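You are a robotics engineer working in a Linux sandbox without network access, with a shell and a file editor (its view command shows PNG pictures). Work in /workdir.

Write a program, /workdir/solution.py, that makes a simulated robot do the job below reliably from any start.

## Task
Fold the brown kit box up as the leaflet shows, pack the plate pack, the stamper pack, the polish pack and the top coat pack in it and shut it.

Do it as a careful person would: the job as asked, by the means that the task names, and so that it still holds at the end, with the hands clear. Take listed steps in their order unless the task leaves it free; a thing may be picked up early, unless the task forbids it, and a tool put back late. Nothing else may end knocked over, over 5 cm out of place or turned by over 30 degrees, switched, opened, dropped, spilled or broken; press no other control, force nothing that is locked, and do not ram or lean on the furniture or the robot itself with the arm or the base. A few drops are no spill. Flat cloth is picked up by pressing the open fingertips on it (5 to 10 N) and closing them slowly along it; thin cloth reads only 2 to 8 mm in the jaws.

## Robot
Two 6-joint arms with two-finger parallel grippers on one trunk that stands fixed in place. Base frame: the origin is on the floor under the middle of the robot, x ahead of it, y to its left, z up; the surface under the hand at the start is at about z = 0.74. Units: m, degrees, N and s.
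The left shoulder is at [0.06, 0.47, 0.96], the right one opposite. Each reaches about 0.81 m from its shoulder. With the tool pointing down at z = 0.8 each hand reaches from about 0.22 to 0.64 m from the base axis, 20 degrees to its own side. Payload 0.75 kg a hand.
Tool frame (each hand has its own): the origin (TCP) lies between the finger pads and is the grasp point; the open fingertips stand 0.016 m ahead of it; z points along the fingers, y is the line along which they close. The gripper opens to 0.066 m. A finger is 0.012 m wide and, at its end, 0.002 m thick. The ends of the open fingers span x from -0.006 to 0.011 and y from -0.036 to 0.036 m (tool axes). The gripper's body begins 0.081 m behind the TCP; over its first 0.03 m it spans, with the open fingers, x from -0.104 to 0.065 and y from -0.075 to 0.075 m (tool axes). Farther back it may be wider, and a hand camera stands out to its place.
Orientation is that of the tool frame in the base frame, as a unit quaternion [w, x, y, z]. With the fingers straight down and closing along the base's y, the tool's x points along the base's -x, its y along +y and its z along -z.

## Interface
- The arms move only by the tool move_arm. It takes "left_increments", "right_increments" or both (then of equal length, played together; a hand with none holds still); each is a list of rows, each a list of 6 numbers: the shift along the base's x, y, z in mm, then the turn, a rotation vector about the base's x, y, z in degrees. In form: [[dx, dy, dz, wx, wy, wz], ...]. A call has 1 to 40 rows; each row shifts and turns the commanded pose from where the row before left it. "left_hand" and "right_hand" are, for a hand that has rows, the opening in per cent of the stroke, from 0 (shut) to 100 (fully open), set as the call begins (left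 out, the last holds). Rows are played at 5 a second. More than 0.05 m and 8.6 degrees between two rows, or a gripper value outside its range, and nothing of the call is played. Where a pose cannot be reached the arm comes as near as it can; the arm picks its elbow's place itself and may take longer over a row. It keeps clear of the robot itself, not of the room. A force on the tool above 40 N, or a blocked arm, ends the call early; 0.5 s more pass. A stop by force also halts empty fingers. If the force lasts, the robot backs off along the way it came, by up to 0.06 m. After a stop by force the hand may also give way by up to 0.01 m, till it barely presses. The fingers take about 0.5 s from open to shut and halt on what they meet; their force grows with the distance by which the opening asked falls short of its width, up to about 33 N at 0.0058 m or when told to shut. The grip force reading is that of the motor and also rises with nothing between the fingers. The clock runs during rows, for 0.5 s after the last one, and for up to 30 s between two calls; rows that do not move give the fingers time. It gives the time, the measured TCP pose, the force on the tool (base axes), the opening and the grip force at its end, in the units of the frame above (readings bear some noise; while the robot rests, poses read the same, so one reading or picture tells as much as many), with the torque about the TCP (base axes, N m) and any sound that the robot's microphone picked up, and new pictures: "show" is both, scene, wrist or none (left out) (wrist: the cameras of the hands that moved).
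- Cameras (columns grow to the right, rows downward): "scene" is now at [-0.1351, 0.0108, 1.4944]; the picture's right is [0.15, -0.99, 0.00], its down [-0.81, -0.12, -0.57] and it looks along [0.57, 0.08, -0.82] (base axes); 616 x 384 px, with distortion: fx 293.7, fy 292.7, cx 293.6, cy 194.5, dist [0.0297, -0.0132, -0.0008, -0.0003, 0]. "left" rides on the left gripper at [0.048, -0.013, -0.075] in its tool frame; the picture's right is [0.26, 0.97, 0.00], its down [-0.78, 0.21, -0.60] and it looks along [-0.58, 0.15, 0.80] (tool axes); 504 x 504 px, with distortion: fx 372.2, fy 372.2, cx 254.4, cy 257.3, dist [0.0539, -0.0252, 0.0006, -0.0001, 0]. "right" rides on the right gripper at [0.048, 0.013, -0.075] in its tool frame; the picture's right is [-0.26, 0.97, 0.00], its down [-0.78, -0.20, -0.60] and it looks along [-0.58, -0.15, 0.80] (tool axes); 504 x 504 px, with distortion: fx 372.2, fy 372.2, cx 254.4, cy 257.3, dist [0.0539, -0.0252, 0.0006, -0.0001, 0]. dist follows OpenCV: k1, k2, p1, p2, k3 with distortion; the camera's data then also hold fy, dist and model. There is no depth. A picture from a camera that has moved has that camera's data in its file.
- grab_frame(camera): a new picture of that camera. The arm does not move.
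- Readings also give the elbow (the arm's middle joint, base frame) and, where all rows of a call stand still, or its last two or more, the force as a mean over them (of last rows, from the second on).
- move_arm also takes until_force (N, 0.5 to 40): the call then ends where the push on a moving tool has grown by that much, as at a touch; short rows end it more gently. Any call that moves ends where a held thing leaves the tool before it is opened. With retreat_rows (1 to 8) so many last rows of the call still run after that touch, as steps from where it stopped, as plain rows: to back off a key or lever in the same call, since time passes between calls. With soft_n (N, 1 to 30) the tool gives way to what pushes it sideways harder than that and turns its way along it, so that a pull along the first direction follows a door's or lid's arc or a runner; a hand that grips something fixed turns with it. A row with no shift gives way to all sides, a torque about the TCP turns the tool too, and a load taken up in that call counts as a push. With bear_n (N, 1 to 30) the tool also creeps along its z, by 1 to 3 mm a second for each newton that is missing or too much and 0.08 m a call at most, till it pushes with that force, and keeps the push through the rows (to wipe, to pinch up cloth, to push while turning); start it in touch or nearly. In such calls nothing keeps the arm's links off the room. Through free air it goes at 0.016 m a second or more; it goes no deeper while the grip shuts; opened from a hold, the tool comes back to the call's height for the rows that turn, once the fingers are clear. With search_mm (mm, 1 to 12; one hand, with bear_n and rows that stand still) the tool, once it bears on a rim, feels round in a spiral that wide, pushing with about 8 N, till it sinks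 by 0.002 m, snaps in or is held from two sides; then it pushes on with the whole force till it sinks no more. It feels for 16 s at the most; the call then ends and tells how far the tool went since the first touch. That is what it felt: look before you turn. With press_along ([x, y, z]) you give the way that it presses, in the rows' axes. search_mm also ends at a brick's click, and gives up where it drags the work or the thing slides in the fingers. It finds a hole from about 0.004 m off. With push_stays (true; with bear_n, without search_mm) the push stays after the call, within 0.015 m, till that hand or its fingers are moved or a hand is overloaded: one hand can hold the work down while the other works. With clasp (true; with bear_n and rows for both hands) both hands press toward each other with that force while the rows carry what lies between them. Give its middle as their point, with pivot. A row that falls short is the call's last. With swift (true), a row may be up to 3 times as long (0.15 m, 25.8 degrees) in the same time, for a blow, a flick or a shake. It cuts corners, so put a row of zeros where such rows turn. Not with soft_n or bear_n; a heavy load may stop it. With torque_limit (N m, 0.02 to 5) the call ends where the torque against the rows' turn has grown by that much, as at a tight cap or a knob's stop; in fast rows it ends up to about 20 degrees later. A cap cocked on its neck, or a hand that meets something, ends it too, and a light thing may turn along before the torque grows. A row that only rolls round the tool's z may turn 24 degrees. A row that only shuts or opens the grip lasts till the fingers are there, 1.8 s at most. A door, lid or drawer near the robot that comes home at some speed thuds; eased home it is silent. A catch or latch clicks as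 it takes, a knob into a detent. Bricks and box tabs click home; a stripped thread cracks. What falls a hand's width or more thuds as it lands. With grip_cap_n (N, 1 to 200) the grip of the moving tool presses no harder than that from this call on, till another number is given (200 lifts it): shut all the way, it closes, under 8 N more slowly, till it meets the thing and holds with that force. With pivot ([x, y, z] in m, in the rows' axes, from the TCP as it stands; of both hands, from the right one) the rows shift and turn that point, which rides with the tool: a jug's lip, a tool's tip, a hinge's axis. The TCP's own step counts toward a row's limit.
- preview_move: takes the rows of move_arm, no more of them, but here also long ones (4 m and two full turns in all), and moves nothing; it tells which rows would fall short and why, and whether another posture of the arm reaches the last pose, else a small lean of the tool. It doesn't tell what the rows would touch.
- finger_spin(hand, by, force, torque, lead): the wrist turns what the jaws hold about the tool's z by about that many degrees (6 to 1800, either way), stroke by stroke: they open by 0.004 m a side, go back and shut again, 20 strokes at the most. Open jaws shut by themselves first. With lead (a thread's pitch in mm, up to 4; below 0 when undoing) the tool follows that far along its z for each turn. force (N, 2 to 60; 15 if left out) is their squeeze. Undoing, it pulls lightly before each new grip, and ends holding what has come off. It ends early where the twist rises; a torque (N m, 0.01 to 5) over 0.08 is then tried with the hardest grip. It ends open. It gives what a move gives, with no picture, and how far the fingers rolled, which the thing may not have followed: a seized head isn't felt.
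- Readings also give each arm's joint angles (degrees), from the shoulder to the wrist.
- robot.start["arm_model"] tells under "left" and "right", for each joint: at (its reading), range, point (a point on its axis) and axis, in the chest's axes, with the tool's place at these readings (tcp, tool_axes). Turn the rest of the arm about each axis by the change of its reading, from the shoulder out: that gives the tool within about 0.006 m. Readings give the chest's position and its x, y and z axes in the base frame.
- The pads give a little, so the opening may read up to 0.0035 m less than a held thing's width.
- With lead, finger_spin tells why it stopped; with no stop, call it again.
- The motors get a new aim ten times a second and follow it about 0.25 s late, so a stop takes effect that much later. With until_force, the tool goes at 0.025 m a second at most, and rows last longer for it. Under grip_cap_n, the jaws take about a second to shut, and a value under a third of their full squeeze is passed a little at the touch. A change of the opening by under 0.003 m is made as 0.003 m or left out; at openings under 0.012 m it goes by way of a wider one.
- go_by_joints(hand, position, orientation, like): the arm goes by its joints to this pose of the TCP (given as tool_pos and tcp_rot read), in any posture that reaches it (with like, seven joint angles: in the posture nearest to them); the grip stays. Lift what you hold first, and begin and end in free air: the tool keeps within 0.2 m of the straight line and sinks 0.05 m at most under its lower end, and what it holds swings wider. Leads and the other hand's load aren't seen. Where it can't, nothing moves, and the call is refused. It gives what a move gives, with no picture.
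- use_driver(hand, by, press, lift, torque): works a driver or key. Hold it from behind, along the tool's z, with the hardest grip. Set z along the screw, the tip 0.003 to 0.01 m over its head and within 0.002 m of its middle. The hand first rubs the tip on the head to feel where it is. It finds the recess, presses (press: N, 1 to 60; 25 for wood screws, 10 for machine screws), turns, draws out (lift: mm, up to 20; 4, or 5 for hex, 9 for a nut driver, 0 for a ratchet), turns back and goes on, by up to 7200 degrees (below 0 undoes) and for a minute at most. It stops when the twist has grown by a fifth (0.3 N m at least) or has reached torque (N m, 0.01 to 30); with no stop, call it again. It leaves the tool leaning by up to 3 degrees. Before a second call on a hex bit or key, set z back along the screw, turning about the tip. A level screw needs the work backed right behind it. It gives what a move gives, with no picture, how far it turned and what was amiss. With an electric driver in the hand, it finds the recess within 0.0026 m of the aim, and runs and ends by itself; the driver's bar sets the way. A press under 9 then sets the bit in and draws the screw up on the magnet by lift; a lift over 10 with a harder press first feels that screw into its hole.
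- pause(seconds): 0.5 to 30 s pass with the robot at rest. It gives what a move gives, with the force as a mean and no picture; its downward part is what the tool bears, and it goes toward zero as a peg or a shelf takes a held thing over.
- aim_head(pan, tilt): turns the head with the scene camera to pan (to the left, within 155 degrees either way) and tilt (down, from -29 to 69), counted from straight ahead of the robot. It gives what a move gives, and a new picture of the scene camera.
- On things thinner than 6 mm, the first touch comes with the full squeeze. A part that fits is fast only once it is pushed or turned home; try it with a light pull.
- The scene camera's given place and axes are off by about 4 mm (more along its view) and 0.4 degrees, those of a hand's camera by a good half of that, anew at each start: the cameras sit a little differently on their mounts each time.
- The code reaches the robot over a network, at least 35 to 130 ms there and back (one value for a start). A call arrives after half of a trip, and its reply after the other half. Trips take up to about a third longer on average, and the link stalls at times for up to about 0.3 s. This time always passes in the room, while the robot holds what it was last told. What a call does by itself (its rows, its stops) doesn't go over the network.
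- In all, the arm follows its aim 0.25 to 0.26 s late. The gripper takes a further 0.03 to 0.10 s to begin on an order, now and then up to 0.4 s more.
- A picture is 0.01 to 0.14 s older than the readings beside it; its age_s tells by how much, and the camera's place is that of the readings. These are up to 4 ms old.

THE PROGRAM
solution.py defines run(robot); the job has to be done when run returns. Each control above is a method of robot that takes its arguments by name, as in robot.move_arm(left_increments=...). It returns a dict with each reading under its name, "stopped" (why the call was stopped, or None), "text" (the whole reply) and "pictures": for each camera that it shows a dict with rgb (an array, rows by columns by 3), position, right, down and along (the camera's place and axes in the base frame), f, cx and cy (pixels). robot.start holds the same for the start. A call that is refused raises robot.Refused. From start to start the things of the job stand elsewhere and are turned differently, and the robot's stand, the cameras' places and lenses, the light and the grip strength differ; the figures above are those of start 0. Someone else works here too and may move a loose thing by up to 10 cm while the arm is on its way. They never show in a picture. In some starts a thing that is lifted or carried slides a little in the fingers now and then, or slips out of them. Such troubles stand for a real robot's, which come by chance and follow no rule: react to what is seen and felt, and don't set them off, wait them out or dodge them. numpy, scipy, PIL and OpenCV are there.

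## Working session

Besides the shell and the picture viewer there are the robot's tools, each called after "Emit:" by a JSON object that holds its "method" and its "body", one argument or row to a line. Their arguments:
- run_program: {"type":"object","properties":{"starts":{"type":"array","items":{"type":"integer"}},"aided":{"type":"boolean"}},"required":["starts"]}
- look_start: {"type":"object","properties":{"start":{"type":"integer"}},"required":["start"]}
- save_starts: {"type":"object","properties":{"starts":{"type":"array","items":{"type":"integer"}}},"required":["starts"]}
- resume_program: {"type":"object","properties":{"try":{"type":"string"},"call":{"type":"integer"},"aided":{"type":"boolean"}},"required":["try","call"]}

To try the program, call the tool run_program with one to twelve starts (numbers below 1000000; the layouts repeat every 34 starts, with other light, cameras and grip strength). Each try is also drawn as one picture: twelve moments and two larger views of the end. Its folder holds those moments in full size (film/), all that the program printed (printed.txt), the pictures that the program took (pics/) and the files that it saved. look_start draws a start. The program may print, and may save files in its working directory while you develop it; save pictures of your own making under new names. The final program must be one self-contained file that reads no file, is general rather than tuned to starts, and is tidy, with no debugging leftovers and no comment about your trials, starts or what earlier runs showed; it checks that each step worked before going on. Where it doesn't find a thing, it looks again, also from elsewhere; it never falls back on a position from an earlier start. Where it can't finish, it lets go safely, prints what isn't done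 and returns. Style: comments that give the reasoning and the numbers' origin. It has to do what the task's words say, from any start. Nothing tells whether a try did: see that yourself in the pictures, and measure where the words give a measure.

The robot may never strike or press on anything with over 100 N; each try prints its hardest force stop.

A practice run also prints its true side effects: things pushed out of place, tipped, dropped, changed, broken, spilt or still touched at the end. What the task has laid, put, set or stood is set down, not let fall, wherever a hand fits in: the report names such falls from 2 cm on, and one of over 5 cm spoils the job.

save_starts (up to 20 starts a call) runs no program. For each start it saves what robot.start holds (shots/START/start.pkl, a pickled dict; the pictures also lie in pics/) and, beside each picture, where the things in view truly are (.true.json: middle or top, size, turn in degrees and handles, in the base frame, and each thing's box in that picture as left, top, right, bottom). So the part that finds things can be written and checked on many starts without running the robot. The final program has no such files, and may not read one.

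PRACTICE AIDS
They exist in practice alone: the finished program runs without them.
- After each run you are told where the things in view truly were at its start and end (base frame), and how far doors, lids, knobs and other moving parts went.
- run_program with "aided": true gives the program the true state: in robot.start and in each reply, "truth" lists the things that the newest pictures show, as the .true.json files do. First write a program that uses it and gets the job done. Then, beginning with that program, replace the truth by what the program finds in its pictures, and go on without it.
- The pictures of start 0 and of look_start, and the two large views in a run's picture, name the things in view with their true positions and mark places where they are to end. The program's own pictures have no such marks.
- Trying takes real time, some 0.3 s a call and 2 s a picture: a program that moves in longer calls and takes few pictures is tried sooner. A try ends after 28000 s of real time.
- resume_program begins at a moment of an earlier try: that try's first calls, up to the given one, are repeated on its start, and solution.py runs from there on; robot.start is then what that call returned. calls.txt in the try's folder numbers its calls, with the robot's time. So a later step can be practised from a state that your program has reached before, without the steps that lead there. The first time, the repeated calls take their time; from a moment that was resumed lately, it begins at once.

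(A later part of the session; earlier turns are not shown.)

Emit:
{"method": "run_program", "body": {
  "starts": [223,224,225,226,227,228,229,230,231,232,233,234],
  "aided": true
}}

```text
start 223: the program ran to its end; ended at 1866 s after 1397 calls; force stops 0; side effects: none; picture: runs/087_start223/film.png
truly, at the start (base frame, m): brown kit box middle [0.396, 0.059, 0.741], turned 168.0 degrees; plate pack middle [0.376, -0.338, 0.75], turned -138.0 degrees; brown kit box inside top [0.396, 0.058, 0.742], turned 168.0 degrees; stamper pack middle [0.498, -0.323, 0.753], turned -163.0 degrees; polish pack middle [0.574, 0.421, 0.753], turned -161.0 degrees; top coat pack middle [0.377, 0.326, 0.753], turned 77.0 degrees; brown kit box back wall middle [0.372, -0.059, 0.741], turned to -0.0 degrees (shut 90.0, open 0.0); brown kit box lid middle [0.349, -0.174, 0.741], turned to 0.0 degrees (shut 90.0, open 0.0); brown kit box right back ear middle [0.258, -0.035, 0.741], turned to 0.0 degrees (shut 90.0, open 0.0); brown kit box right lid wing middle [0.242, -0.156, 0.741], turned to 0.0 degrees (shut 90.0, open 0.0); brown kit box left back ear middle [0.487, -0.082, 0.741], turned to 0.0 degrees (shut 90.0, open 0.0); brown kit box left lid wing middle [0.454, -0.199, 0.741], turned to 0.0 degrees (shut 90.0, open 0.0); brown kit box right front ear middle [0.306, 0.201, 0.741], turned to -0.0 degrees (shut 90.0, open 0.0); brown kit box right side middle [0.282, 0.083, 0.741], turned to -0.0 degrees (shut 90.0, open 0.0); brown kit box front wall middle [0.42, 0.177, 0.741], turned to -0.0 degrees (shut 90.0, open 0.0); brown kit box wall top middle [0.426, 0.205, 0.741], turned to -0.0 degrees (shut 90.0, open 0.0)
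truly, at the end (base frame, m): brown kit box middle [0.351, 0.009, 0.741], turned 180.0 degrees; stamper pack middle [0.305, 0.05, 0.755], turned -90.0 degrees; polish pack middle [0.395, 0.047, 0.755], turned 90.0 degrees; top coat pack middle [0.349, 0.047, 0.755], turned 90.0 degrees
truly, parts that move: brown kit box back wall turns from 90 (shut) to 0 (open) degrees: -0 at the start, -3.5 to 90.8 on the way, 87.8 at the end; brown kit box lid turns from 90 (shut) to 0 (open) degrees: 0 at the start, -2.2 to 93.3 on the way, 93.3 at the end; brown kit box right back ear turns from 90 (shut) to 0 (open) degrees: 0 at the start, -22.8 to 153.1 on the way, 89.5 at the end; brown kit box right lid wing turns from 90 (shut) to 0 (open) degrees: 0 at the start, 0 to 159.9 on the way, 95.2 at the end; brown kit box left back ear turns from 90 (shut) to 0 (open) degrees: 0 at the start, -27.7 to 157.4 on the way, 89.5 at the end; brown kit box left lid wing turns from 90 (shut) to 0 (open) degrees: 0 at the start, 0 to 161.2 on the way, 95.5 at the end; brown kit box right front ear turns from 90 (shut) to 0 (open) degrees: -0 at the start, -22.9 to 152.6 on the way, 89.6 at the end; brown kit box right side turns from 90 (shut) to 0 (open) degrees: -0 at the start, -0 to 147.3 on the way, 91.2 at the end

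start 224: the program ran to its end; ended at 1613 s after 1229 calls; force stops 0; side effects: none; picture: runs/087_start224/film.png
truly, at the start (base frame, m): brown kit box middle [0.464, -0.134, 0.741], turned 16.0 degrees; plate pack middle [0.394, -0.539, 0.749], turned -128.0 degrees; brown kit box inside top [0.463, -0.132, 0.742], turned 16.0 degrees; stamper pack middle [0.664, -0.317, 0.753], turned 63.0 degrees; polish pack middle [0.477, 0.319, 0.753], turned 19.0 degrees; top coat pack middle [0.327, 0.339, 0.753], turned -161.0 degrees; brown kit box left lid wing middle [0.292, 0.068, 0.741], turned to 0.0 degrees (shut 90.0, open 0.0); brown kit box left back ear middle [0.318, -0.051, 0.741], turned to 0.0 degrees (shut 90.0, open 0.0); brown kit box lid middle [0.397, 0.095, 0.741], turned to 0.0 degrees (shut 90.0, open 0.0); brown kit box left front ear middle [0.385, -0.283, 0.741], turned to -0.0 degrees (shut 90.0, open 0.0); brown kit box left side middle [0.351, -0.166, 0.741], turned to 0.0 degrees (shut 90.0, open 0.0); brown kit box back wall middle [0.43, -0.018, 0.741], turned to -0.0 degrees (shut 90.0, open 0.0); brown kit box lid flap middle [0.366, 0.203, 0.741], turned to 0.0 degrees (shut 90.0, open 0.0); brown kit box front wall middle [0.497, -0.25, 0.741], turned to -0.0 degrees (shut 90.0, open 0.0); brown kit box wall top middle [0.505, -0.277, 0.741], turned to -0.0 degrees (shut 90.0, open 0.0); brown kit box inner wall middle [0.513, -0.304, 0.741], turned to -0.0 degrees (shut 90.0, open 0.0)
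truly, at the end (base frame, m): brown kit box middle [0.357, -0.011, 0.741], turned 2.0 degrees; plate pack middle [0.358, -0.045, 0.751], turned -179.0 degrees; brown kit box inside top [0.357, -0.01, 0.742], turned 2.0 degrees; stamper pack middle [0.307, 0.033, 0.755], turned 91.0 degrees; polish pack middle [0.399, 0.031, 0.755], turned -89.0 degrees; top coat pack middle [0.353, 0.03, 0.755], turned 91.0 degrees
truly, parts that move: brown kit box left lid wing turns from 90 (shut) to 0 (open) degrees: 0 at the start, 0 to 159.5 on the way, 95 at the end; brown kit box left back ear turns from 90 (shut) to 0 (open) degrees: 0 at the start, -25.2 to 157.5 on the way, 89.6 at the end; brown kit box lid turns from 90 (shut) to 0 (open) degrees: 0 at the start, -2.5 to 93.5 on the way, 93.5 at the end; brown kit box left front ear turns from 90 (shut) to 0 (open) degrees: -0 at the start, -25.2 to 147.9 on the way, 89.6 at the end; brown kit box left side turns from 90 (shut) to 0 (open) degrees: 0 at the start, 0 to 148.1 on the way, 91.3 at the end; brown kit box back wall turns from 90 (shut) to 0 (open) degrees: -0 at the start, -3.9 to 90.9 on the way, 88 at the end; brown kit box lid flap turns from 90 (shut) to 0 (open) degrees: 0 at the start, -40.3 to 119.8 on the way, 119.8 at the end; brown kit box front wall turns from 90 (shut) to 0 (open) degrees: -0 at the start, -0 to 90.5 on the way, 89.5 at the end

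start 225: the program ran to its end; ended at 1842 s after 1386 calls; force stops 0; side effects: none; picture: runs/087_start225/film.png
truly, at the start (base frame, m): brown kit box middle [0.429, 0.061, 0.741], turned 165.0 degrees; plate pack middle [0.47, -0.238, 0.751], turned 12.0 degrees; brown kit box inside top [0.429, 0.06, 0.742], turned 165.0 degrees; stamper pack middle [0.391, -0.373, 0.753], turned -152.0 degrees; polish pack middle [0.553, 0.382, 0.753], turned 112.0 degrees; top coat pack middle [0.265, 0.44, 0.753], turned -88.0 degrees; brown kit box right back ear middle [0.285, -0.024, 0.741], turned to 0.0 degrees (shut 90.0, open 0.0); brown kit box right lid wing middle [0.261, -0.143, 0.741], turned to 0.0 degrees (shut 90.0, open 0.0); brown kit box back wall middle [0.397, -0.055, 0.741], turned to -0.0 degrees (shut 90.0, open 0.0); brown kit box right front ear middle [0.348, 0.209, 0.741], turned to -0.0 degrees (shut 90.0, open 0.0); brown kit box lid middle [0.367, -0.168, 0.741], turned to -0.0 degrees (shut 90.0, open 0.0); brown kit box right side middle [0.316, 0.092, 0.741], turned to -0.0 degrees (shut 90.0, open 0.0); brown kit box front wall middle [0.461, 0.178, 0.741], turned to -0.0 degrees (shut 90.0, open 0.0); brown kit box wall top middle [0.468, 0.205, 0.741], turned to -0.0 degrees (shut 90.0, open 0.0); brown kit box inner wall middle [0.475, 0.232, 0.741], turned to -0.0 degrees (shut 90.0, open 0.0); brown kit box lid flap middle [0.337, -0.277, 0.741], turned to 0.0 degrees (shut 90.0, open 0.0)
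truly, at the end (base frame, m): brown kit box middle [0.349, 0.009, 0.741], turned -180.0 degrees; plate pack middle [0.349, -0.027, 0.751], turned 0.0 degrees; brown kit box inside top [0.349, 0.008, 0.742], turned -180.0 degrees; stamper pack middle [0.303, 0.052, 0.755], turned -88.0 degrees; polish pack middle [0.394, 0.049, 0.755], turned 91.0 degrees; top coat pack middle [0.293, 0.53, 0.753], turned -85.0 degrees; brown kit box lid flap middle [0.351, -0.327, 0.771], turned to 66.0 degrees (shut 90.0, open 0.0); brown kit box right lid wing middle [0.265, -0.232, 0.767], turned to 94.8 degrees (shut 90.0, open 0.0); brown kit box lid middle [0.351, -0.228, 0.746], turned to 3.0 degrees (shut 90.0, open 0.0); brown kit box left lid wing middle [0.438, -0.231, 0.767], turned to 92.2 degrees (shut 90.0, open 0.0)
truly, parts that move: brown kit box right back ear turns from 90 (shut) to 0 (open) degrees: 0 at the start, -19.5 to 152.4 on the way, 90 at the end; brown kit box right lid wing turns from 90 (shut) to 0 (open) degrees: 0 at the start, 0 to 159.2 on the way, 94.8 at the end; brown kit box back wall turns from 90 (shut) to 0 (open) degrees: -0 at the start, -3.6 to 79.3 on the way, 0 at the end; brown kit box right front ear turns from 90 (shut) to 0 (open) degrees: -0 at the start, -19.6 to 149 on the way, 89.6 at the end; brown kit box lid turns from 90 (shut) to 0 (open) degrees: -0 at the start, -2 to 20.1 on the way, 3 at the end; brown kit box right side turns from 90 (shut) to 0 (open) degrees: -0 at the start, -0 to 146.1 on the way, 91 at the end; brown kit box front wall turns from 90 (shut) to 0 (open) degrees: -0 at the start, -0 to 90.5 on the way, 89.5 at the end; brown kit box wall top turns from 90 (shut) to 0 (open) degrees: -0 at the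 start, -0.1 to 101.5 on the way, 90.3 at the end

start 226: the program ran to its end; ended at 1876 s after 1364 calls; force stops 0; side effects: none; picture: runs/087_start226/film.png
truly, at the start (base frame, m): brown kit box middle [0.425, -0.06, 0.741], turned 151.0 degrees; plate pack middle [0.365, -0.5, 0.749], turned -156.0 degrees; brown kit box inside top [0.424, -0.061, 0.742], turned 151.0 degrees; stamper pack middle [0.599, -0.454, 0.753], turned -65.0 degrees; polish pack middle [0.419, 0.319, 0.753], turned -55.0 degrees; top coat pack middle [0.328, 0.411, 0.753], turned -3.0 degrees; brown kit box left lid wing middle [0.404, -0.324, 0.741], turned to 0.0 degrees (shut 90.0, open 0.0); brown kit box left back ear middle [0.47, -0.221, 0.741], turned to 0.0 degrees (shut 90.0, open 0.0); brown kit box lid middle [0.311, -0.269, 0.741], turned to -0.0 degrees (shut 90.0, open 0.0); brown kit box back wall middle [0.367, -0.166, 0.741], turned to -0.0 degrees (shut 90.0, open 0.0); brown kit box lid flap middle [0.257, -0.368, 0.741], turned to 0.0 degrees (shut 90.0, open 0.0); brown kit box right side middle [0.322, -0.004, 0.741], turned to 0.0 degrees (shut 90.0, open 0.0); brown kit box right front ear middle [0.381, 0.103, 0.741], turned to -0.0 degrees (shut 90.0, open 0.0); brown kit box left side middle [0.528, -0.116, 0.741], turned to -0.0 degrees (shut 90.0, open 0.0); brown kit box right lid wing middle [0.214, -0.22, 0.741], turned to 0.0 degrees (shut 90.0, open 0.0); brown kit box right back ear middle [0.265, -0.109, 0.741], turned to 0.0 degrees (shut 90.0, open 0.0)
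truly, at the end (base frame, m): brown kit box middle [0.352, 0.019, 0.741], turned 179.0 degrees; plate pack middle [0.351, -0.019, 0.751], turned 179.0 degrees; brown kit box inside top [0.352, 0.018, 0.742], turned 179.0 degrees; stamper pack middle [0.304, 0.057, 0.755], turned 89.0 degrees; polish pack middle [0.395, 0.055, 0.755], turned -91.0 degrees; top coat pack middle [0.351, 0.057, 0.755], turned -91.0 degrees; brown kit box lid flap middle [0.35, -0.141, 0.966], turned to 68.8 degrees (shut 90.0, open 0.0); brown kit box lid middle [0.35, -0.136, 0.865], turned to 32.4 degrees (shut 90.0, open 0.0); brown kit box right lid wing middle [0.265, -0.116, 0.874], turned to 95.0 degrees (shut 90.0, open 0.0); brown kit box left lid wing middle [0.437, -0.118, 0.874], turned to 92.6 degrees (shut 90.0, open 0.0)
truly, parts that move: brown kit box left lid wing turns from 90 (shut) to 0 (open) degrees: 0 at the start, 0 to 155.8 on the way, 92.6 at the end; brown kit box left back ear turns from 90 (shut) to 0 (open) degrees: 0 at the start, -27.7 to 154.5 on the way, 92 at the end; brown kit box lid turns from 90 (shut) to 0 (open) degrees: -0 at the start, -3.2 to 61.3 on the way, 32.4 at the end; brown kit box back wall turns from 90 (shut) to 0 (open) degrees: -0 at the start, -3.9 to 91 on the way, 43.1 at the end; brown kit box lid flap turns from 90 (shut) to 0 (open) degrees: 0 at the start, -39.2 to 121.3 on the way, 68.8 at the end; brown kit box right side turns from 90 (shut) to 0 (open) degrees: 0 at the start, 0 to 149.8 on the way, 91 at the end; brown kit box right front ear turns from 90 (shut) to 0 (open) degrees: -0 at the start, -27.7 to 149.7 on the way, 89.6 at the end; brown kit box left side turns from 90 (shut) to 0 (open) degrees: -0 at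 the start, -0 to 149.9 on the way, 90.8 at the end

start 227: the program ran to its end; ended at 1838 s after 1323 calls; force stops 0; side effects: none; picture: runs/087_start227/film.png
truly, at the start (base frame, m): brown kit box middle [0.409, 0.009, 0.741], turned 162.0 degrees; plate pack middle [0.378, -0.379, 0.75], turned -121.0 degrees; brown kit box inside top [0.408, 0.008, 0.742], turned 162.0 degrees; stamper pack middle [0.558, -0.293, 0.753], turned -75.0 degrees; polish pack middle [0.342, 0.398, 0.753], turned 54.0 degrees; top coat pack middle [0.504, 0.335, 0.753], turned -125.0 degrees; brown kit box right front ear middle [0.335, 0.161, 0.741], turned to -0.0 degrees (shut 90.0, open 0.0); brown kit box right side middle [0.297, 0.045, 0.741], turned to -0.0 degrees (shut 90.0, open 0.0); brown kit box lid middle [0.336, -0.217, 0.741], turned to -0.0 degrees (shut 90.0, open 0.0); brown kit box front wall middle [0.446, 0.124, 0.741], turned to -0.0 degrees (shut 90.0, open 0.0); brown kit box back wall middle [0.372, -0.105, 0.741], turned to -0.0 degrees (shut 90.0, open 0.0); brown kit box wall top middle [0.454, 0.151, 0.741], turned to -0.0 degrees (shut 90.0, open 0.0); brown kit box left lid wing middle [0.438, -0.254, 0.741], turned to 0.0 degrees (shut 90.0, open 0.0); brown kit box inner wall middle [0.463, 0.178, 0.741], turned to -0.0 degrees (shut 90.0, open 0.0); brown kit box left back ear middle [0.483, -0.141, 0.741], turned to 0.0 degrees (shut 90.0, open 0.0); brown kit box right lid wing middle [0.232, -0.187, 0.741], turned to 0.0 degrees (shut 90.0, open 0.0)
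truly, at the end (base frame, m): brown kit box middle [0.349, 0.0, 0.741], turned -180.0 degrees; stamper pack middle [0.302, 0.041, 0.755], turned -89.0 degrees; polish pack middle [0.395, 0.041, 0.755], turned -90.0 degrees; top coat pack middle [0.347, 0.041, 0.755], turned 90.0 degrees
truly, parts that move: brown kit box right front ear turns from 90 (shut) to 0 (open) degrees: -0 at the start, -23.2 to 148.8 on the way, 89.6 at the end; brown kit box right side turns from 90 (shut) to 0 (open) degrees: -0 at the start, -0 to 147.4 on the way, 91.3 at the end; brown kit box lid turns from 90 (shut) to 0 (open) degrees: -0 at the start, -2.1 to 93.4 on the way, 93.4 at the end; brown kit box front wall turns from 90 (shut) to 0 (open) degrees: -0 at the start, -0 to 90.5 on the way, 89.5 at the end; brown kit box back wall turns from 90 (shut) to 0 (open) degrees: -0 at the start, -3.5 to 90.8 on the way, 87.8 at the end; brown kit box wall top turns from 90 (shut) to 0 (open) degrees: -0 at the start, -0.1 to 99.8 on the way, 89 at the end; brown kit box left lid wing turns from 90 (shut) to 0 (open) degrees: 0 at the start, 0 to 159.5 on the way, 94.5 at the end; brown kit box inner wall turns from 90 (shut) to 0 (open) degrees: -0 at the start, -0.1 to 105.3 on the way, 90.2 at the end

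start 228: the program ran to its end; ended at 1876 s after 1390 calls; force stops 0; side effects: none; picture: runs/087_start228/film.png
truly, at the start (base frame, m): brown kit box middle [0.446, 0.152, 0.741], turned 174.0 degrees; plate pack middle [0.383, -0.376, 0.749], turned -108.0 degrees; brown kit box inside top [0.446, 0.151, 0.742], turned 174.0 degrees; stamper pack middle [0.55, -0.259, 0.753], turned 94.0 degrees; polish pack middle [0.333, 0.336, 0.754], turned -109.0 degrees; top coat pack middle [0.502, 0.405, 0.753], turned -18.0 degrees; brown kit box right lid wing middle [0.313, -0.077, 0.741], turned to 0.0 degrees (shut 90.0, open 0.0); brown kit box lid middle [0.421, -0.085, 0.741], turned to 0.0 degrees (shut 90.0, open 0.0); brown kit box right back ear middle [0.317, 0.044, 0.741], turned to 0.0 degrees (shut 90.0, open 0.0); brown kit box lid flap middle [0.41, -0.197, 0.741], turned to 0.0 degrees (shut 90.0, open 0.0); brown kit box back wall middle [0.434, 0.032, 0.741], turned to -0.0 degrees (shut 90.0, open 0.0); brown kit box left lid wing middle [0.529, -0.1, 0.741], turned to 0.0 degrees (shut 90.0, open 0.0); brown kit box right side middle [0.329, 0.164, 0.741], turned to -0.0 degrees (shut 90.0, open 0.0); brown kit box right front ear middle [0.342, 0.285, 0.741], turned to -0.0 degrees (shut 90.0, open 0.0); brown kit box left back ear middle [0.55, 0.02, 0.741], turned to 0.0 degrees (shut 90.0, open 0.0); brown kit box front wall middle [0.458, 0.272, 0.741], turned to -0.0 degrees (shut 90.0, open 0.0)
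truly, at the end (base frame, m): brown kit box middle [0.353, 0.017, 0.741], turned 179.0 degrees; stamper pack middle [0.308, 0.054, 0.755], turned 90.0 degrees; polish pack middle [0.4, 0.052, 0.755], turned -91.0 degrees; top coat pack middle [0.353, 0.054, 0.755], turned -91.0 degrees
truly, parts that move: brown kit box right lid wing turns from 90 (shut) to 0 (open) degrees: 0 at the start, 0 to 156.1 on the way, 92.7 at the end; brown kit box lid turns from 90 (shut) to 0 (open) degrees: 0 at the start, -0.1 to 93.6 on the way, 93.6 at the end; brown kit box right back ear turns from 90 (shut) to 0 (open) degrees: 0 at the start, -22.4 to 159.4 on the way, 94.2 at the end; brown kit box lid flap turns from 90 (shut) to 0 (open) degrees: 0 at the start, -43.7 to 120.2 on the way, 120.2 at the end; brown kit box back wall turns from 90 (shut) to 0 (open) degrees: -0 at the start, -1.1 to 90.6 on the way, 88.1 at the end; brown kit box left lid wing turns from 90 (shut) to 0 (open) degrees: 0 at the start, 0 to 158.8 on the way, 94.3 at the end; brown kit box right side turns from 90 (shut) to 0 (open) degrees: -0 at the start, -0 to 147.1 on the way, 91.3 at the end; brown kit box right front ear turns from 90 (shut) to 0 (open) degrees: -0 at the start, -22.5 to 151.3 on the way, 89.6 at the end

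start 229: the program ran to its end; ended at 2018 s after 1522 calls; force stops 0; side effects: none; picture: runs/087_start229/film.png
truly, at the start (base frame, m): brown kit box middle [0.443, -0.032, 0.741], turned -20.0 degrees; plate pack middle [0.415, -0.41, 0.749], turned -152.0 degrees; brown kit box inside top [0.443, -0.031, 0.742], turned -20.0 degrees; stamper pack middle [0.582, -0.423, 0.753], turned -100.0 degrees; polish pack middle [0.318, 0.347, 0.753], turned -50.0 degrees; top coat pack middle [0.424, 0.435, 0.753], turned -32.0 degrees; brown kit box left back ear middle [0.373, 0.12, 0.741], turned to 0.0 degrees (shut 90.0, open 0.0); brown kit box left lid wing middle [0.422, 0.232, 0.741], turned to 0.0 degrees (shut 90.0, open 0.0); brown kit box left front ear middle [0.292, -0.108, 0.741], turned to -0.0 degrees (shut 90.0, open 0.0); brown kit box inner wall middle [0.384, -0.199, 0.741], turned to -0.0 degrees (shut 90.0, open 0.0); brown kit box wall top middle [0.393, -0.173, 0.741], turned to -0.0 degrees (shut 90.0, open 0.0); brown kit box left side middle [0.333, 0.007, 0.741], turned to 0.0 degrees (shut 90.0, open 0.0); brown kit box front wall middle [0.403, -0.146, 0.741], turned to -0.0 degrees (shut 90.0, open 0.0); brown kit box back wall middle [0.483, 0.081, 0.741], turned to -0.0 degrees (shut 90.0, open 0.0); brown kit box lid middle [0.522, 0.192, 0.741], turned to 0.0 degrees (shut 90.0, open 0.0); brown kit box right front ear middle [0.512, -0.186, 0.741], turned to -0.0 degrees (shut 90.0, open 0.0)
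truly, at the end (base frame, m): brown kit box middle [0.358, -0.003, 0.741], turned -1.0 degrees; plate pack middle [0.356, -0.038, 0.751], turned 179.0 degrees; brown kit box inside top [0.358, -0.002, 0.742], turned -1.0 degrees; stamper pack middle [0.312, 0.039, 0.755], turned -90.0 degrees; polish pack middle [0.401, 0.039, 0.755], turned -91.0 degrees; top coat pack middle [0.355, 0.041, 0.755], turned -90.0 degrees
truly, parts that move: brown kit box left back ear turns from 90 (shut) to 0 (open) degrees: 0 at the start, -27.7 to 156.3 on the way, 89.6 at the end; brown kit box left lid wing turns from 90 (shut) to 0 (open) degrees: 0 at the start, 0 to 159.5 on the way, 95 at the end; brown kit box left front ear turns from 90 (shut) to 0 (open) degrees: -0 at the start, -27.7 to 150.3 on the way, 89.6 at the end; brown kit box inner wall turns from 90 (shut) to 0 (open) degrees: -0 at the start, -0 to 106.4 on the way, 90.4 at the end; brown kit box wall top turns from 90 (shut) to 0 (open) degrees: -0 at the start, -0.1 to 99.8 on the way, 88.8 at the end; brown kit box left side turns from 90 (shut) to 0 (open) degrees: 0 at the start, 0 to 149.9 on the way, 90.7 at the end; brown kit box front wall turns from 90 (shut) to 0 (open) degrees: -0 at the start, -0 to 90.5 on the way, 89.5 at the end; brown kit box back wall turns from 90 (shut) to 0 (open) degrees: -0 at the start, -2.2 to 90.8 on the way, 89.1 at the end

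start 230: the program ran to its end; ended at 1955 s after 1422 calls; force stops 0; side effects: none; picture: runs/087_start230/film.png
truly, at the start (base frame, m): brown kit box middle [0.44, 0.059, 0.741], turned 158.0 degrees; plate pack middle [0.36, -0.386, 0.749], turned -161.0 degrees; brown kit box inside top [0.44, 0.058, 0.742], turned 158.0 degrees; stamper pack middle [0.541, -0.259, 0.753], turned 23.0 degrees; polish pack middle [0.355, 0.374, 0.753], turned -93.0 degrees; top coat pack middle [0.527, 0.414, 0.753], turned 90.0 degrees; brown kit box lid middle [0.352, -0.162, 0.741], turned to 0.0 degrees (shut 90.0, open 0.0); brown kit box right lid wing middle [0.25, -0.125, 0.741], turned to 0.0 degrees (shut 90.0, open 0.0); brown kit box back wall middle [0.395, -0.053, 0.741], turned to -0.0 degrees (shut 90.0, open 0.0); brown kit box right back ear middle [0.287, -0.009, 0.741], turned to 0.0 degrees (shut 90.0, open 0.0); brown kit box lid flap middle [0.31, -0.267, 0.741], turned to 0.0 degrees (shut 90.0, open 0.0); brown kit box left lid wing middle [0.451, -0.206, 0.741], turned to 0.0 degrees (shut 90.0, open 0.0); brown kit box left back ear middle [0.504, -0.096, 0.741], turned to 0.0 degrees (shut 90.0, open 0.0); brown kit box right front ear middle [0.377, 0.215, 0.741], turned to -0.0 degrees (shut 90.0, open 0.0); brown kit box right side middle [0.332, 0.102, 0.741], turned to 0.0 degrees (shut 90.0, open 0.0); brown kit box front wall middle [0.485, 0.171, 0.741], turned to -0.0 degrees (shut 90.0, open 0.0)
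truly, at the end (base frame, m): brown kit box middle [0.34, 0.029, 0.741], turned 177.0 degrees; plate pack middle [0.338, -0.012, 0.751], turned 178.0 degrees; brown kit box inside top [0.34, 0.028, 0.742], turned 177.0 degrees; stamper pack middle [0.294, 0.069, 0.755], turned 88.0 degrees; polish pack middle [0.386, 0.067, 0.755], turned -92.0 degrees; top coat pack middle [0.339, 0.069, 0.755], turned 87.0 degrees; brown kit box lid flap middle [0.333, -0.136, 0.965], turned to 68.1 degrees (shut 90.0, open 0.0); brown kit box lid middle [0.333, -0.128, 0.864], turned to 31.1 degrees (shut 90.0, open 0.0); brown kit box right lid wing middle [0.247, -0.105, 0.873], turned to 90.9 degrees (shut 90.0, open 0.0); brown kit box left lid wing middle [0.419, -0.113, 0.873], turned to 96.1 degrees (shut 90.0, open 0.0)
truly, parts that move: brown kit box lid turns from 90 (shut) to 0 (open) degrees: 0 at the start, -2.3 to 60 on the way, 31.1 at the end; brown kit box right lid wing turns from 90 (shut) to 0 (open) degrees: 0 at the start, 0 to 153.1 on the way, 90.9 at the end; brown kit box back wall turns from 90 (shut) to 0 (open) degrees: -0 at the start, -3.6 to 90.7 on the way, 42.9 at the end; brown kit box right back ear turns from 90 (shut) to 0 (open) degrees: 0 at the start, -27.5 to 148 on the way, 88.3 at the end; brown kit box lid flap turns from 90 (shut) to 0 (open) degrees: 0 at the start, -40.4 to 115.5 on the way, 68.1 at the end; brown kit box left lid wing turns from 90 (shut) to 0 (open) degrees: 0 at the start, 0 to 161.4 on the way, 96.1 at the end; brown kit box left back ear turns from 90 (shut) to 0 (open) degrees: 0 at the start, -31.3 to 155 on the way, 92.4 at the end; brown kit box right front ear turns from 90 (shut) to 0 (open) degrees: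 -0 at the start, -27.5 to 150.1 on the way, 89.6 at the end

start 231: the program ran to its end; ended at 1859 s after 1359 calls; force stops 0; side effects: none; picture: runs/087_start231/film.png
truly, at the start (base frame, m): brown kit box middle [0.419, -0.076, 0.741], turned 18.0 degrees; plate pack middle [0.388, -0.429, 0.749], turned 0.0 degrees; brown kit box inside top [0.419, -0.075, 0.742], turned 18.0 degrees; stamper pack middle [0.31, -0.331, 0.753], turned -95.0 degrees; polish pack middle [0.429, 0.354, 0.753], turned 62.0 degrees; top coat pack middle [0.625, 0.38, 0.753], turned 61.0 degrees; brown kit box lid middle [0.346, 0.15, 0.741], turned to -0.0 degrees (shut 90.0, open 0.0); brown kit box left lid wing middle [0.241, 0.12, 0.741], turned to 0.0 degrees (shut 90.0, open 0.0); brown kit box left side middle [0.308, -0.112, 0.741], turned to 0.0 degrees (shut 90.0, open 0.0); brown kit box back wall middle [0.382, 0.039, 0.741], turned to -0.0 degrees (shut 90.0, open 0.0); brown kit box lid flap middle [0.311, 0.258, 0.741], turned to 0.0 degrees (shut 90.0, open 0.0); brown kit box right lid wing middle [0.447, 0.188, 0.741], turned to 0.0 degrees (shut 90.0, open 0.0); brown kit box left back ear middle [0.271, 0.002, 0.741], turned to 0.0 degrees (shut 90.0, open 0.0); brown kit box left front ear middle [0.346, -0.227, 0.741], turned to -0.0 degrees (shut 90.0, open 0.0); brown kit box right back ear middle [0.493, 0.075, 0.741], turned to 0.0 degrees (shut 90.0, open 0.0); brown kit box front wall middle [0.457, -0.19, 0.741], turned to -0.0 degrees (shut 90.0, open 0.0)
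truly, at the end (base frame, m): brown kit box middle [0.351, -0.014, 0.741], turned -1.0 degrees; plate pack middle [0.351, -0.048, 0.751], turned -1.0 degrees; brown kit box inside top [0.352, -0.013, 0.742], turned -1.0 degrees; stamper pack middle [0.303, 0.034, 0.755], turned -91.0 degrees; polish pack middle [0.395, 0.027, 0.755], turned -92.0 degrees; top coat pack middle [0.35, 0.033, 0.755], turned -91.0 degrees
truly, parts that move: brown kit box lid turns from 90 (shut) to 0 (open) degrees: -0 at the start, -2.1 to 93.4 on the way, 93.4 at the end; brown kit box left lid wing turns from 90 (shut) to 0 (open) degrees: 0 at the start, 0 to 159.8 on the way, 95.1 at the end; brown kit box left side turns from 90 (shut) to 0 (open) degrees: 0 at the start, 0 to 150.4 on the way, 90.3 at the end; brown kit box back wall turns from 90 (shut) to 0 (open) degrees: -0 at the start, -3.4 to 90.9 on the way, 87.8 at the end; brown kit box lid flap turns from 90 (shut) to 0 (open) degrees: 0 at the start, -39.8 to 118.2 on the way, 116.7 at the end; brown kit box right lid wing turns from 90 (shut) to 0 (open) degrees: 0 at the start, 0 to 169.4 on the way, 100.5 at the end; brown kit box left back ear turns from 90 (shut) to 0 (open) degrees: 0 at the start, -29.2 to 157.7 on the way, 89.5 at the end; brown kit box left front ear turns from 90 (shut) to 0 (open) degrees: -0 at the start, -29.2 to 151.6 on the way, 89.6 at the end

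start 232: the program ran to its end; ended at 1751 s after 1354 calls; force stops 0; side effects: none; picture: runs/087_start232/film.png
truly, at the start (base frame, m): brown kit box middle [0.422, 0.16, 0.741], turned 167.0 degrees; plate pack middle [0.351, -0.296, 0.749], turned 122.0 degrees; brown kit box inside top [0.422, 0.159, 0.742], turned 167.0 degrees; stamper pack middle [0.467, -0.311, 0.753], turned 175.0 degrees; polish pack middle [0.33, 0.329, 0.755], turned 113.0 degrees; top coat pack middle [0.48, 0.482, 0.753], turned -55.0 degrees; brown kit box lid middle [0.366, -0.071, 0.741], turned to 0.0 degrees (shut 90.0, open 0.0); brown kit box right lid wing middle [0.26, -0.049, 0.741], turned to 0.0 degrees (shut 90.0, open 0.0); brown kit box back wall middle [0.394, 0.043, 0.741], turned to -0.0 degrees (shut 90.0, open 0.0); brown kit box right back ear middle [0.28, 0.071, 0.741], turned to 0.0 degrees (shut 90.0, open 0.0); brown kit box lid flap middle [0.34, -0.181, 0.741], turned to 0.0 degrees (shut 90.0, open 0.0); brown kit box left lid wing middle [0.471, -0.1, 0.741], turned to 0.0 degrees (shut 90.0, open 0.0); brown kit box left back ear middle [0.507, 0.016, 0.741], turned to 0.0 degrees (shut 90.0, open 0.0); brown kit box right front ear middle [0.337, 0.306, 0.741], turned to -0.0 degrees (shut 90.0, open 0.0); brown kit box front wall middle [0.45, 0.278, 0.741], turned to 0.0 degrees (shut 90.0, open 0.0); brown kit box right side middle [0.308, 0.188, 0.741], turned to -0.0 degrees (shut 90.0, open 0.0)
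truly, at the end (base frame, m): brown kit box middle [0.359, 0.022, 0.741], turned -180.0 degrees; plate pack middle [0.358, -0.015, 0.751], turned -180.0 degrees; stamper pack middle [0.312, 0.062, 0.755], turned -90.0 degrees; polish pack middle [0.402, 0.061, 0.755], turned 90.0 degrees; top coat pack middle [0.357, 0.061, 0.755], turned -90.0 degrees
truly, parts that move: brown kit box lid turns from 90 (shut) to 0 (open) degrees: 0 at the start, -2.5 to 93.2 on the way, 93.2 at the end; brown kit box right lid wing turns from 90 (shut) to 0 (open) degrees: 0 at the start, 0 to 161.2 on the way, 96 at the end; brown kit box back wall turns from 90 (shut) to 0 (open) degrees: -0 at the start, -3.4 to 91 on the way, 88.4 at the end; brown kit box right back ear turns from 90 (shut) to 0 (open) degrees: 0 at the start, -26.3 to 159 on the way, 89.6 at the end; brown kit box lid flap turns from 90 (shut) to 0 (open) degrees: 0 at the start, -40.1 to 121.7 on the way, 121.7 at the end; brown kit box left lid wing turns from 90 (shut) to 0 (open) degrees: 0 at the start, 0 to 166.4 on the way, 98.9 at the end; brown kit box left back ear turns from 90 (shut) to 0 (open) degrees: 0 at the start, -27.7 to 158.4 on the way, 89.6 at the end; brown kit box right front ear turns from 90 (shut) to 0 (open) degrees: -0 at the start, -26.4 to 147.6 on the way, 89.6 at the end

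start 233: the program ran to its end; ended at 1748 s after 1351 calls; force stops 0; side effects: none; picture: runs/087_start233/film.png
truly, at the start (base frame, m): brown kit box middle [0.475, 0.041, 0.741], turned -12.0 degrees; plate pack middle [0.417, -0.502, 0.749], turned -98.0 degrees; brown kit box inside top [0.475, 0.042, 0.742], turned -12.0 degrees; stamper pack middle [0.386, -0.238, 0.753], turned -158.0 degrees; polish pack middle [0.374, 0.435, 0.753], turned 65.0 degrees; top coat pack middle [0.625, 0.443, 0.753], turned -15.0 degrees; brown kit box left back ear middle [0.385, 0.182, 0.741], turned to 0.0 degrees (shut 90.0, open 0.0); brown kit box left side middle [0.36, 0.065, 0.741], turned to 0.0 degrees (shut 90.0, open 0.0); brown kit box back wall middle [0.499, 0.159, 0.741], turned to -0.0 degrees (shut 90.0, open 0.0); brown kit box left lid wing middle [0.418, 0.299, 0.741], turned to 0.0 degrees (shut 90.0, open 0.0); brown kit box left front ear middle [0.335, -0.054, 0.741], turned to -0.0 degrees (shut 90.0, open 0.0); brown kit box lid middle [0.523, 0.273, 0.741], turned to 0.0 degrees (shut 90.0, open 0.0); brown kit box front wall middle [0.45, -0.077, 0.741], turned to -0.0 degrees (shut 90.0, open 0.0); brown kit box inner wall middle [0.438, -0.133, 0.741], turned to -0.0 degrees (shut 90.0, open 0.0); brown kit box wall top middle [0.444, -0.105, 0.741], turned to -0.0 degrees (shut 90.0, open 0.0); brown kit box right back ear middle [0.613, 0.134, 0.741], turned to 0.0 degrees (shut 90.0, open 0.0)
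truly, at the end (base frame, m): brown kit box middle [0.374, -0.012, 0.741], turned -1.0 degrees; plate pack middle [0.367, -0.043, 0.751], turned 179.0 degrees; brown kit box inside top [0.374, -0.011, 0.742], turned -1.0 degrees; stamper pack middle [0.326, 0.031, 0.755], turned -91.0 degrees; polish pack middle [0.416, 0.029, 0.755], turned -92.0 degrees; top coat pack middle [0.371, 0.03, 0.755], turned -91.0 degrees
truly, parts that move: brown kit box left back ear turns from 90 (shut) to 0 (open) degrees: 0 at the start, -27.7 to 155.1 on the way, 89.6 at the end; brown kit box left side turns from 90 (shut) to 0 (open) degrees: 0 at the start, 0 to 149.4 on the way, 89.2 at the end; brown kit box back wall turns from 90 (shut) to 0 (open) degrees: -0 at the start, -3.3 to 90.9 on the way, 89.3 at the end; brown kit box left lid wing turns from 90 (shut) to 0 (open) degrees: 0 at the start, 0 to 157.3 on the way, 93 at the end; brown kit box left front ear turns from 90 (shut) to 0 (open) degrees: -0 at the start, -27.7 to 149.1 on the way, 89.6 at the end; brown kit box lid turns from 90 (shut) to 0 (open) degrees: 0 at the start, -2.2 to 91.7 on the way, 91.7 at the end; brown kit box front wall turns from 90 (shut) to 0 (open) degrees: -0 at the start, -0 to 90.5 on the way, 89.5 at the end; brown kit box inner wall turns from 90 (shut) to 0 (open) degrees: -0 at the start, -0 to 106.2 on the way, 90.6 at the end

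start 234: the program ran to its end; ended at 1956 s after 1523 calls; force stops 0; side effects: none; picture: runs/087_start234/film.png
truly, at the start (base frame, m): brown kit box middle [0.403, 0.007, 0.741], turned 164.0 degrees; plate pack middle [0.349, -0.373, 0.751], turned 123.0 degrees; brown kit box inside top [0.403, 0.005, 0.742], turned 164.0 degrees; stamper pack middle [0.493, -0.416, 0.753], turned -76.0 degrees; polish pack middle [0.362, 0.322, 0.753], turned -83.0 degrees; top coat pack middle [0.531, 0.484, 0.753], turned -93.0 degrees; brown kit box back wall middle [0.371, -0.11, 0.741], turned to 0.0 degrees (shut 90.0, open 0.0); brown kit box right front ear middle [0.324, 0.155, 0.741], turned to -0.0 degrees (shut 90.0, open 0.0); brown kit box right back ear middle [0.258, -0.077, 0.741], turned to 0.0 degrees (shut 90.0, open 0.0); brown kit box lid middle [0.339, -0.222, 0.741], turned to 0.0 degrees (shut 90.0, open 0.0); brown kit box right side middle [0.291, 0.038, 0.741], turned to -0.0 degrees (shut 90.0, open 0.0); brown kit box front wall middle [0.436, 0.123, 0.741], turned to -0.0 degrees (shut 90.0, open 0.0); brown kit box wall top middle [0.444, 0.15, 0.741], turned to -0.0 degrees (shut 90.0, open 0.0); brown kit box right lid wing middle [0.234, -0.197, 0.741], turned to -0.0 degrees (shut 90.0, open 0.0); brown kit box inner wall middle [0.451, 0.177, 0.741], turned to -0.0 degrees (shut 90.0, open 0.0); brown kit box left back ear middle [0.483, -0.14, 0.741], turned to 0.0 degrees (shut 90.0, open 0.0)
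truly, at the end (base frame, m): brown kit box middle [0.362, 0.023, 0.741], turned 180.0 degrees; brown kit box inside top [0.362, 0.022, 0.742], turned 180.0 degrees; stamper pack middle [0.314, 0.058, 0.755], turned 90.0 degrees; polish pack middle [0.405, 0.056, 0.755], turned -91.0 degrees; top coat pack middle [0.36, 0.058, 0.755], turned 90.0 degrees
truly, parts that move: brown kit box back wall turns from 90 (shut) to 0 (open) degrees: 0 at the start, -3.5 to 90.9 on the way, 87.6 at the end; brown kit box right front ear turns from 90 (shut) to 0 (open) degrees: -0 at the start, -27.7 to 146.4 on the way, 89.6 at the end; brown kit box right back ear turns from 90 (shut) to 0 (open) degrees: 0 at the start, -27.7 to 158.8 on the way, 89.5 at the end; brown kit box lid turns from 90 (shut) to 0 (open) degrees: 0 at the start, -2.3 to 90 on the way, 89.9 at the end; brown kit box right side turns from 90 (shut) to 0 (open) degrees: -0 at the start, -0 to 149.2 on the way, 91.2 at the end; brown kit box front wall turns from 90 (shut) to 0 (open) degrees: -0 at the start, -0 to 90.5 on the way, 89.5 at the end; brown kit box wall top turns from 90 (shut) to 0 (open) degrees: -0 at the start, -0 to 99.9 on the way, 88.7 at the end; brown kit box right lid wing turns from 90 (shut) to 0 (open) degrees: -0 at the start, -0 to 164.2 on the way, 97.5 at the end
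```

```bash
cd /workdir; for s in 226 230; do echo == $s; sed -n '/KIND/,$p' runs/087_start$s/out.txt | cut -c1-170 | tail -16; done; echo == 225; sed -n '/SAVE centre_tray/,$p' runs/087_start225/out.txt | cut -c1-150 | head -30; tail -12 runs/087_start225/packs.txt; grep -h "shapes" runs/08[67]_start*/out.txt | grep -v "back=8[69]" | cut -c1-140 | awk '/back=/' | head -30
```

```text
== 226
1323 shapes [10.  8.  6. 11. 18. 22. 13.  5.  1. 10.  8.]  | 364 -2 -0 / 352 19 -1
    1323 fit scene 619 strain 5.4
1324 shapes [ 4.  5.  7. 11. 17. 22. 14.  5.  1.  2.  8.]  | 364 -2 2 / 352 19 -1
    1324 fit scene 618 strain 5.6
1335 moved? 0.364 -0.002 -0  | 362 27 -0 / 352 19 -1
STUCK the box has been moved
1336 stuck 
Trying again, since the box has been moved.
1344 shapes [10.  8.  7. 11. 18. 22. 14.  4.  1. 10.  8.]  | 364 -2 -0 / 352 19 -1
    1344 fit scene 618 strain 5.4
1345 shapes [ 5.  6.  7. 11. 17. 22. 14.  5.  2.  2.  8.]  | 364 -2 2 / 352 19 -1
    1345 fit scene 619 strain 5.6
1356 moved? 0.364 -0.002 -0  | 362 27 -0 / 352 19 -1
STUCK the box has been moved
1357 stuck 
Stopped the box has been moved shut
== 230
    1384 fit scene 542 strain 6.0
1384 found 0.49  | 356 30 -3 / 340 29 -3
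1395 moved? 0.356 -0.006 1  | 358 32 -2 / 340 29 -3
STUCK the box has been moved
1396 stuck 
Trying again, since the box has been moved.
1404 shapes [12. 11.  9. 13. 20. 21. 12.  4.  8. 12. 10.]  | 356 -6 1 / 340 29 -3
    1404 fit scene 276 strain 4.8
1404 found 0.47  | 357 19 -3 / 340 29 -3
1405 shapes [ 8.  8.  9. 13. 20. 23. 12.  2. 10. 10. 10.]  | 352 2 -0 / 340 29 -3
    1405 fit scene 569 strain 5.8
1405 found 0.49  | 356 31 -3 / 340 29 -3
1414 moved? 0.356 -0.006 1 front=89/90 | 358 33 -2 / 340 29 -3
STUCK the box has been moved
1415 stuck 
Stopped the box has been moved shut
== 225
1072 1466s SAVE centre_tray lid=0/3 | 364 11 1 / 352 9 0
1110 packed plate [ -3. -35.  10.] yaw 0 t0 [-5.3 38.1]  | 363 17 1 / 352 9 0
1150 packed stamper [-47.  43.  14.] yaw -88 t0 [-52.3 -40.3]  | 360 19 1 / 349 10 0
1188 packed polish [45. 40. 14.] yaw 91 t0 [ 41.5 -37. ]  | 360 18 1 / 349 9 0
    1209 left hand out of reach, approached as far as the arm can: row 13 (row 13: joint 6 at its end (1 is at the shoulder); short by 0.007 m and 3.0
    carry: the arm fell short (out of reach) 1211
STUCK the arm fell short (out of reach)
1221 stuck  | 361 18 1 / 349 9 0
Trying again, since the arm fell short (out of reach).
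    1262 left hand out of reach, approached as far as the arm can: row 13 (row 13: joint 6 at its end (1 is at the shoulder); short by 0.007 m and 3.0
    carry: the arm fell short (out of reach) 1264
STUCK the arm fell short (out of reach)
1274 stuck  | 361 19 1 / 349 9 0
Trying again, since the arm fell short (out of reach).
    1313 left hand out of reach, approached as far as the arm can: row 8 (row 8: joint 6 at its end (1 is at the shoulder); short by 0.006 m and 3.0 d
    carry: the arm fell short (out of reach) 1315
STUCK the arm fell short (out of reach)
1325 stuck  | 362 20 1 / 349 9 0
Trying again, since the arm fell short (out of reach).
    1365 left hand out of reach, approached as far as the arm can: row 8 (row 8: joint 6 at its end (1 is at the shoulder); short by 0.007 m and 3.0 d
    carry: the arm fell short (out of reach) 1367
STUCK the arm fell short (out of reach)
1377 stuck 
Stopped the arm fell short (out of reach) pack_all
1116 stamper far 0.22 mis 0.4 [ 475. -539.] | lift -6 [-1.  2.] mis 0.2 [ 480. -540.] | [ 462. -542.  753.] t 0
1120 stamper far 0.16 mis 0.3 [ 475. -539.] | lift -3 [0. 0.] mis 0.2 [ 477. -540.] | [ 462. -542.  753.] t 0
1157 polish far 0.22 mis 0.5 [378. 546.] | lift -8 [-3. -1.] mis 0.2 [383. 547.] | [374. 540. 753.] t 0
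1161 polish far 0.15 mis 0.4 [378. 546.] | lift -3 [ 1. -1.] mis 0.2 [380. 547.] | [374. 540. 753.] t 0
1194 top coat far 0.21 mis 0.5 [309. 537.] | lift -3 [3. 1.] mis 0.4 [309. 539.] | [302. 532. 753.] t 0
1198 top coat far 0.15 mis 0.3 [308. 537.] | lift -2 [1. 0.] mis 0.2 [308. 538.] | [302. 532. 753.] t 0
1246 top coat far 0.21 mis 0.6 [308. 538.] | lift -5 [1. 0.] mis 0.3 [307. 541.] | [299. 532. 753.] t 0
1250 top coat far 0.15 mis 0.3 [307. 538.] | lift -2 [1. 0.] mis 0.2 [306. 538.] | [299. 532. 753.] t 0
1299 top coat far 0.21 mis 0.4 [306. 538.] | lift -3 [2. 0.] mis 0.3 [305. 541.] | [296. 533. 753.] t 0
1302 top coat far 0.15 mis 0.3 [305. 539.] | lift -2 [0. 0.] mis 0.2 [305. 540.] | [296. 533. 753.] t 0
1350 top coat far 0.21 mis 0.5 [305. 540.] | lift -3 [3. 1.] mis 0.4 [304. 543.] | [295. 533. 753.] t 0
1354 top coat far 0.15 mis 0.3 [305. 540.] | lift -2 [0. 0.] mis 0.2 [304. 541.] | [295. 533. 753.] t 0
1269 shapes [19. 18. 18. 22. 28. 26. 20. 11.  8. 12. 15.] back=36/70? lid=29/28 | 364 38 2 / 348 28 1
1498 shapes [17. 16. 14. 18. 29. 27. 20.  9.  7.  3.  9.] back=36/70? lid=29/30 | 368 30 5 / 362 25 1
1361 shapes [10. 13. 12. 16. 23. 22. 19.  7.  0.  7. 11.] back=36/70? lid=29/31 | 376 26 3 / 371 8 0
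1632 shapes [17. 17. 16. 20. 27. 25. 20. 10. 14. 16. 17.] back=36/70? lid=29/30 | 360 34 6 / 348 21 1
1318 shapes [29. 29. 31. 36. 33. 24. 19. 16. 14. 15. 19.] back=24/80? lid=27/19 | 380 18 3 / 382 15 0
1294 shapes [27. 29. 33. 38. 32. 25. 23. 18. 11. 12. 17.] back=24/81? lid=27/18 | 372 18 -1 / 359 13 -1
1226 shapes [30. 31. 33. 38. 35. 26. 23. 16. 10. 14. 20.] back=24/79? lid=27/20 | 364 14 2 / 356 9 -1
1335 shapes [ 5.  6.  7. 10. 18. 25. 16.  6.  3. 10.  9.] back=48/58? lid=33/34 | 364 2 -1 / 354 9 -1
1284 shapes [ 5.  6.  6. 10. 17. 23. 14.  2.  2.  1.  8.] back=48/58? lid=33/32 | 364 6 -0 / 352 19 -1
1456 shapes [ 9. 18. 18. 23. 31. 26. 20. 10.  5.  3.  9.] back=36/40? lid=29 | 364 -6 -2 / 358 -2 0
1345 shapes [ 8.  8.  9. 13. 20. 23. 12.  2. 11. 11. 10.] back=48/58? lid=33/31 | 352 2 0 / 340 29 -3
1291 shapes [ 5.  5.  5.  9. 16. 24. 16.  6. 12.  2.  9.] back=48/56? lid=33/34 | 364 10 -1 / 357 18 0
```

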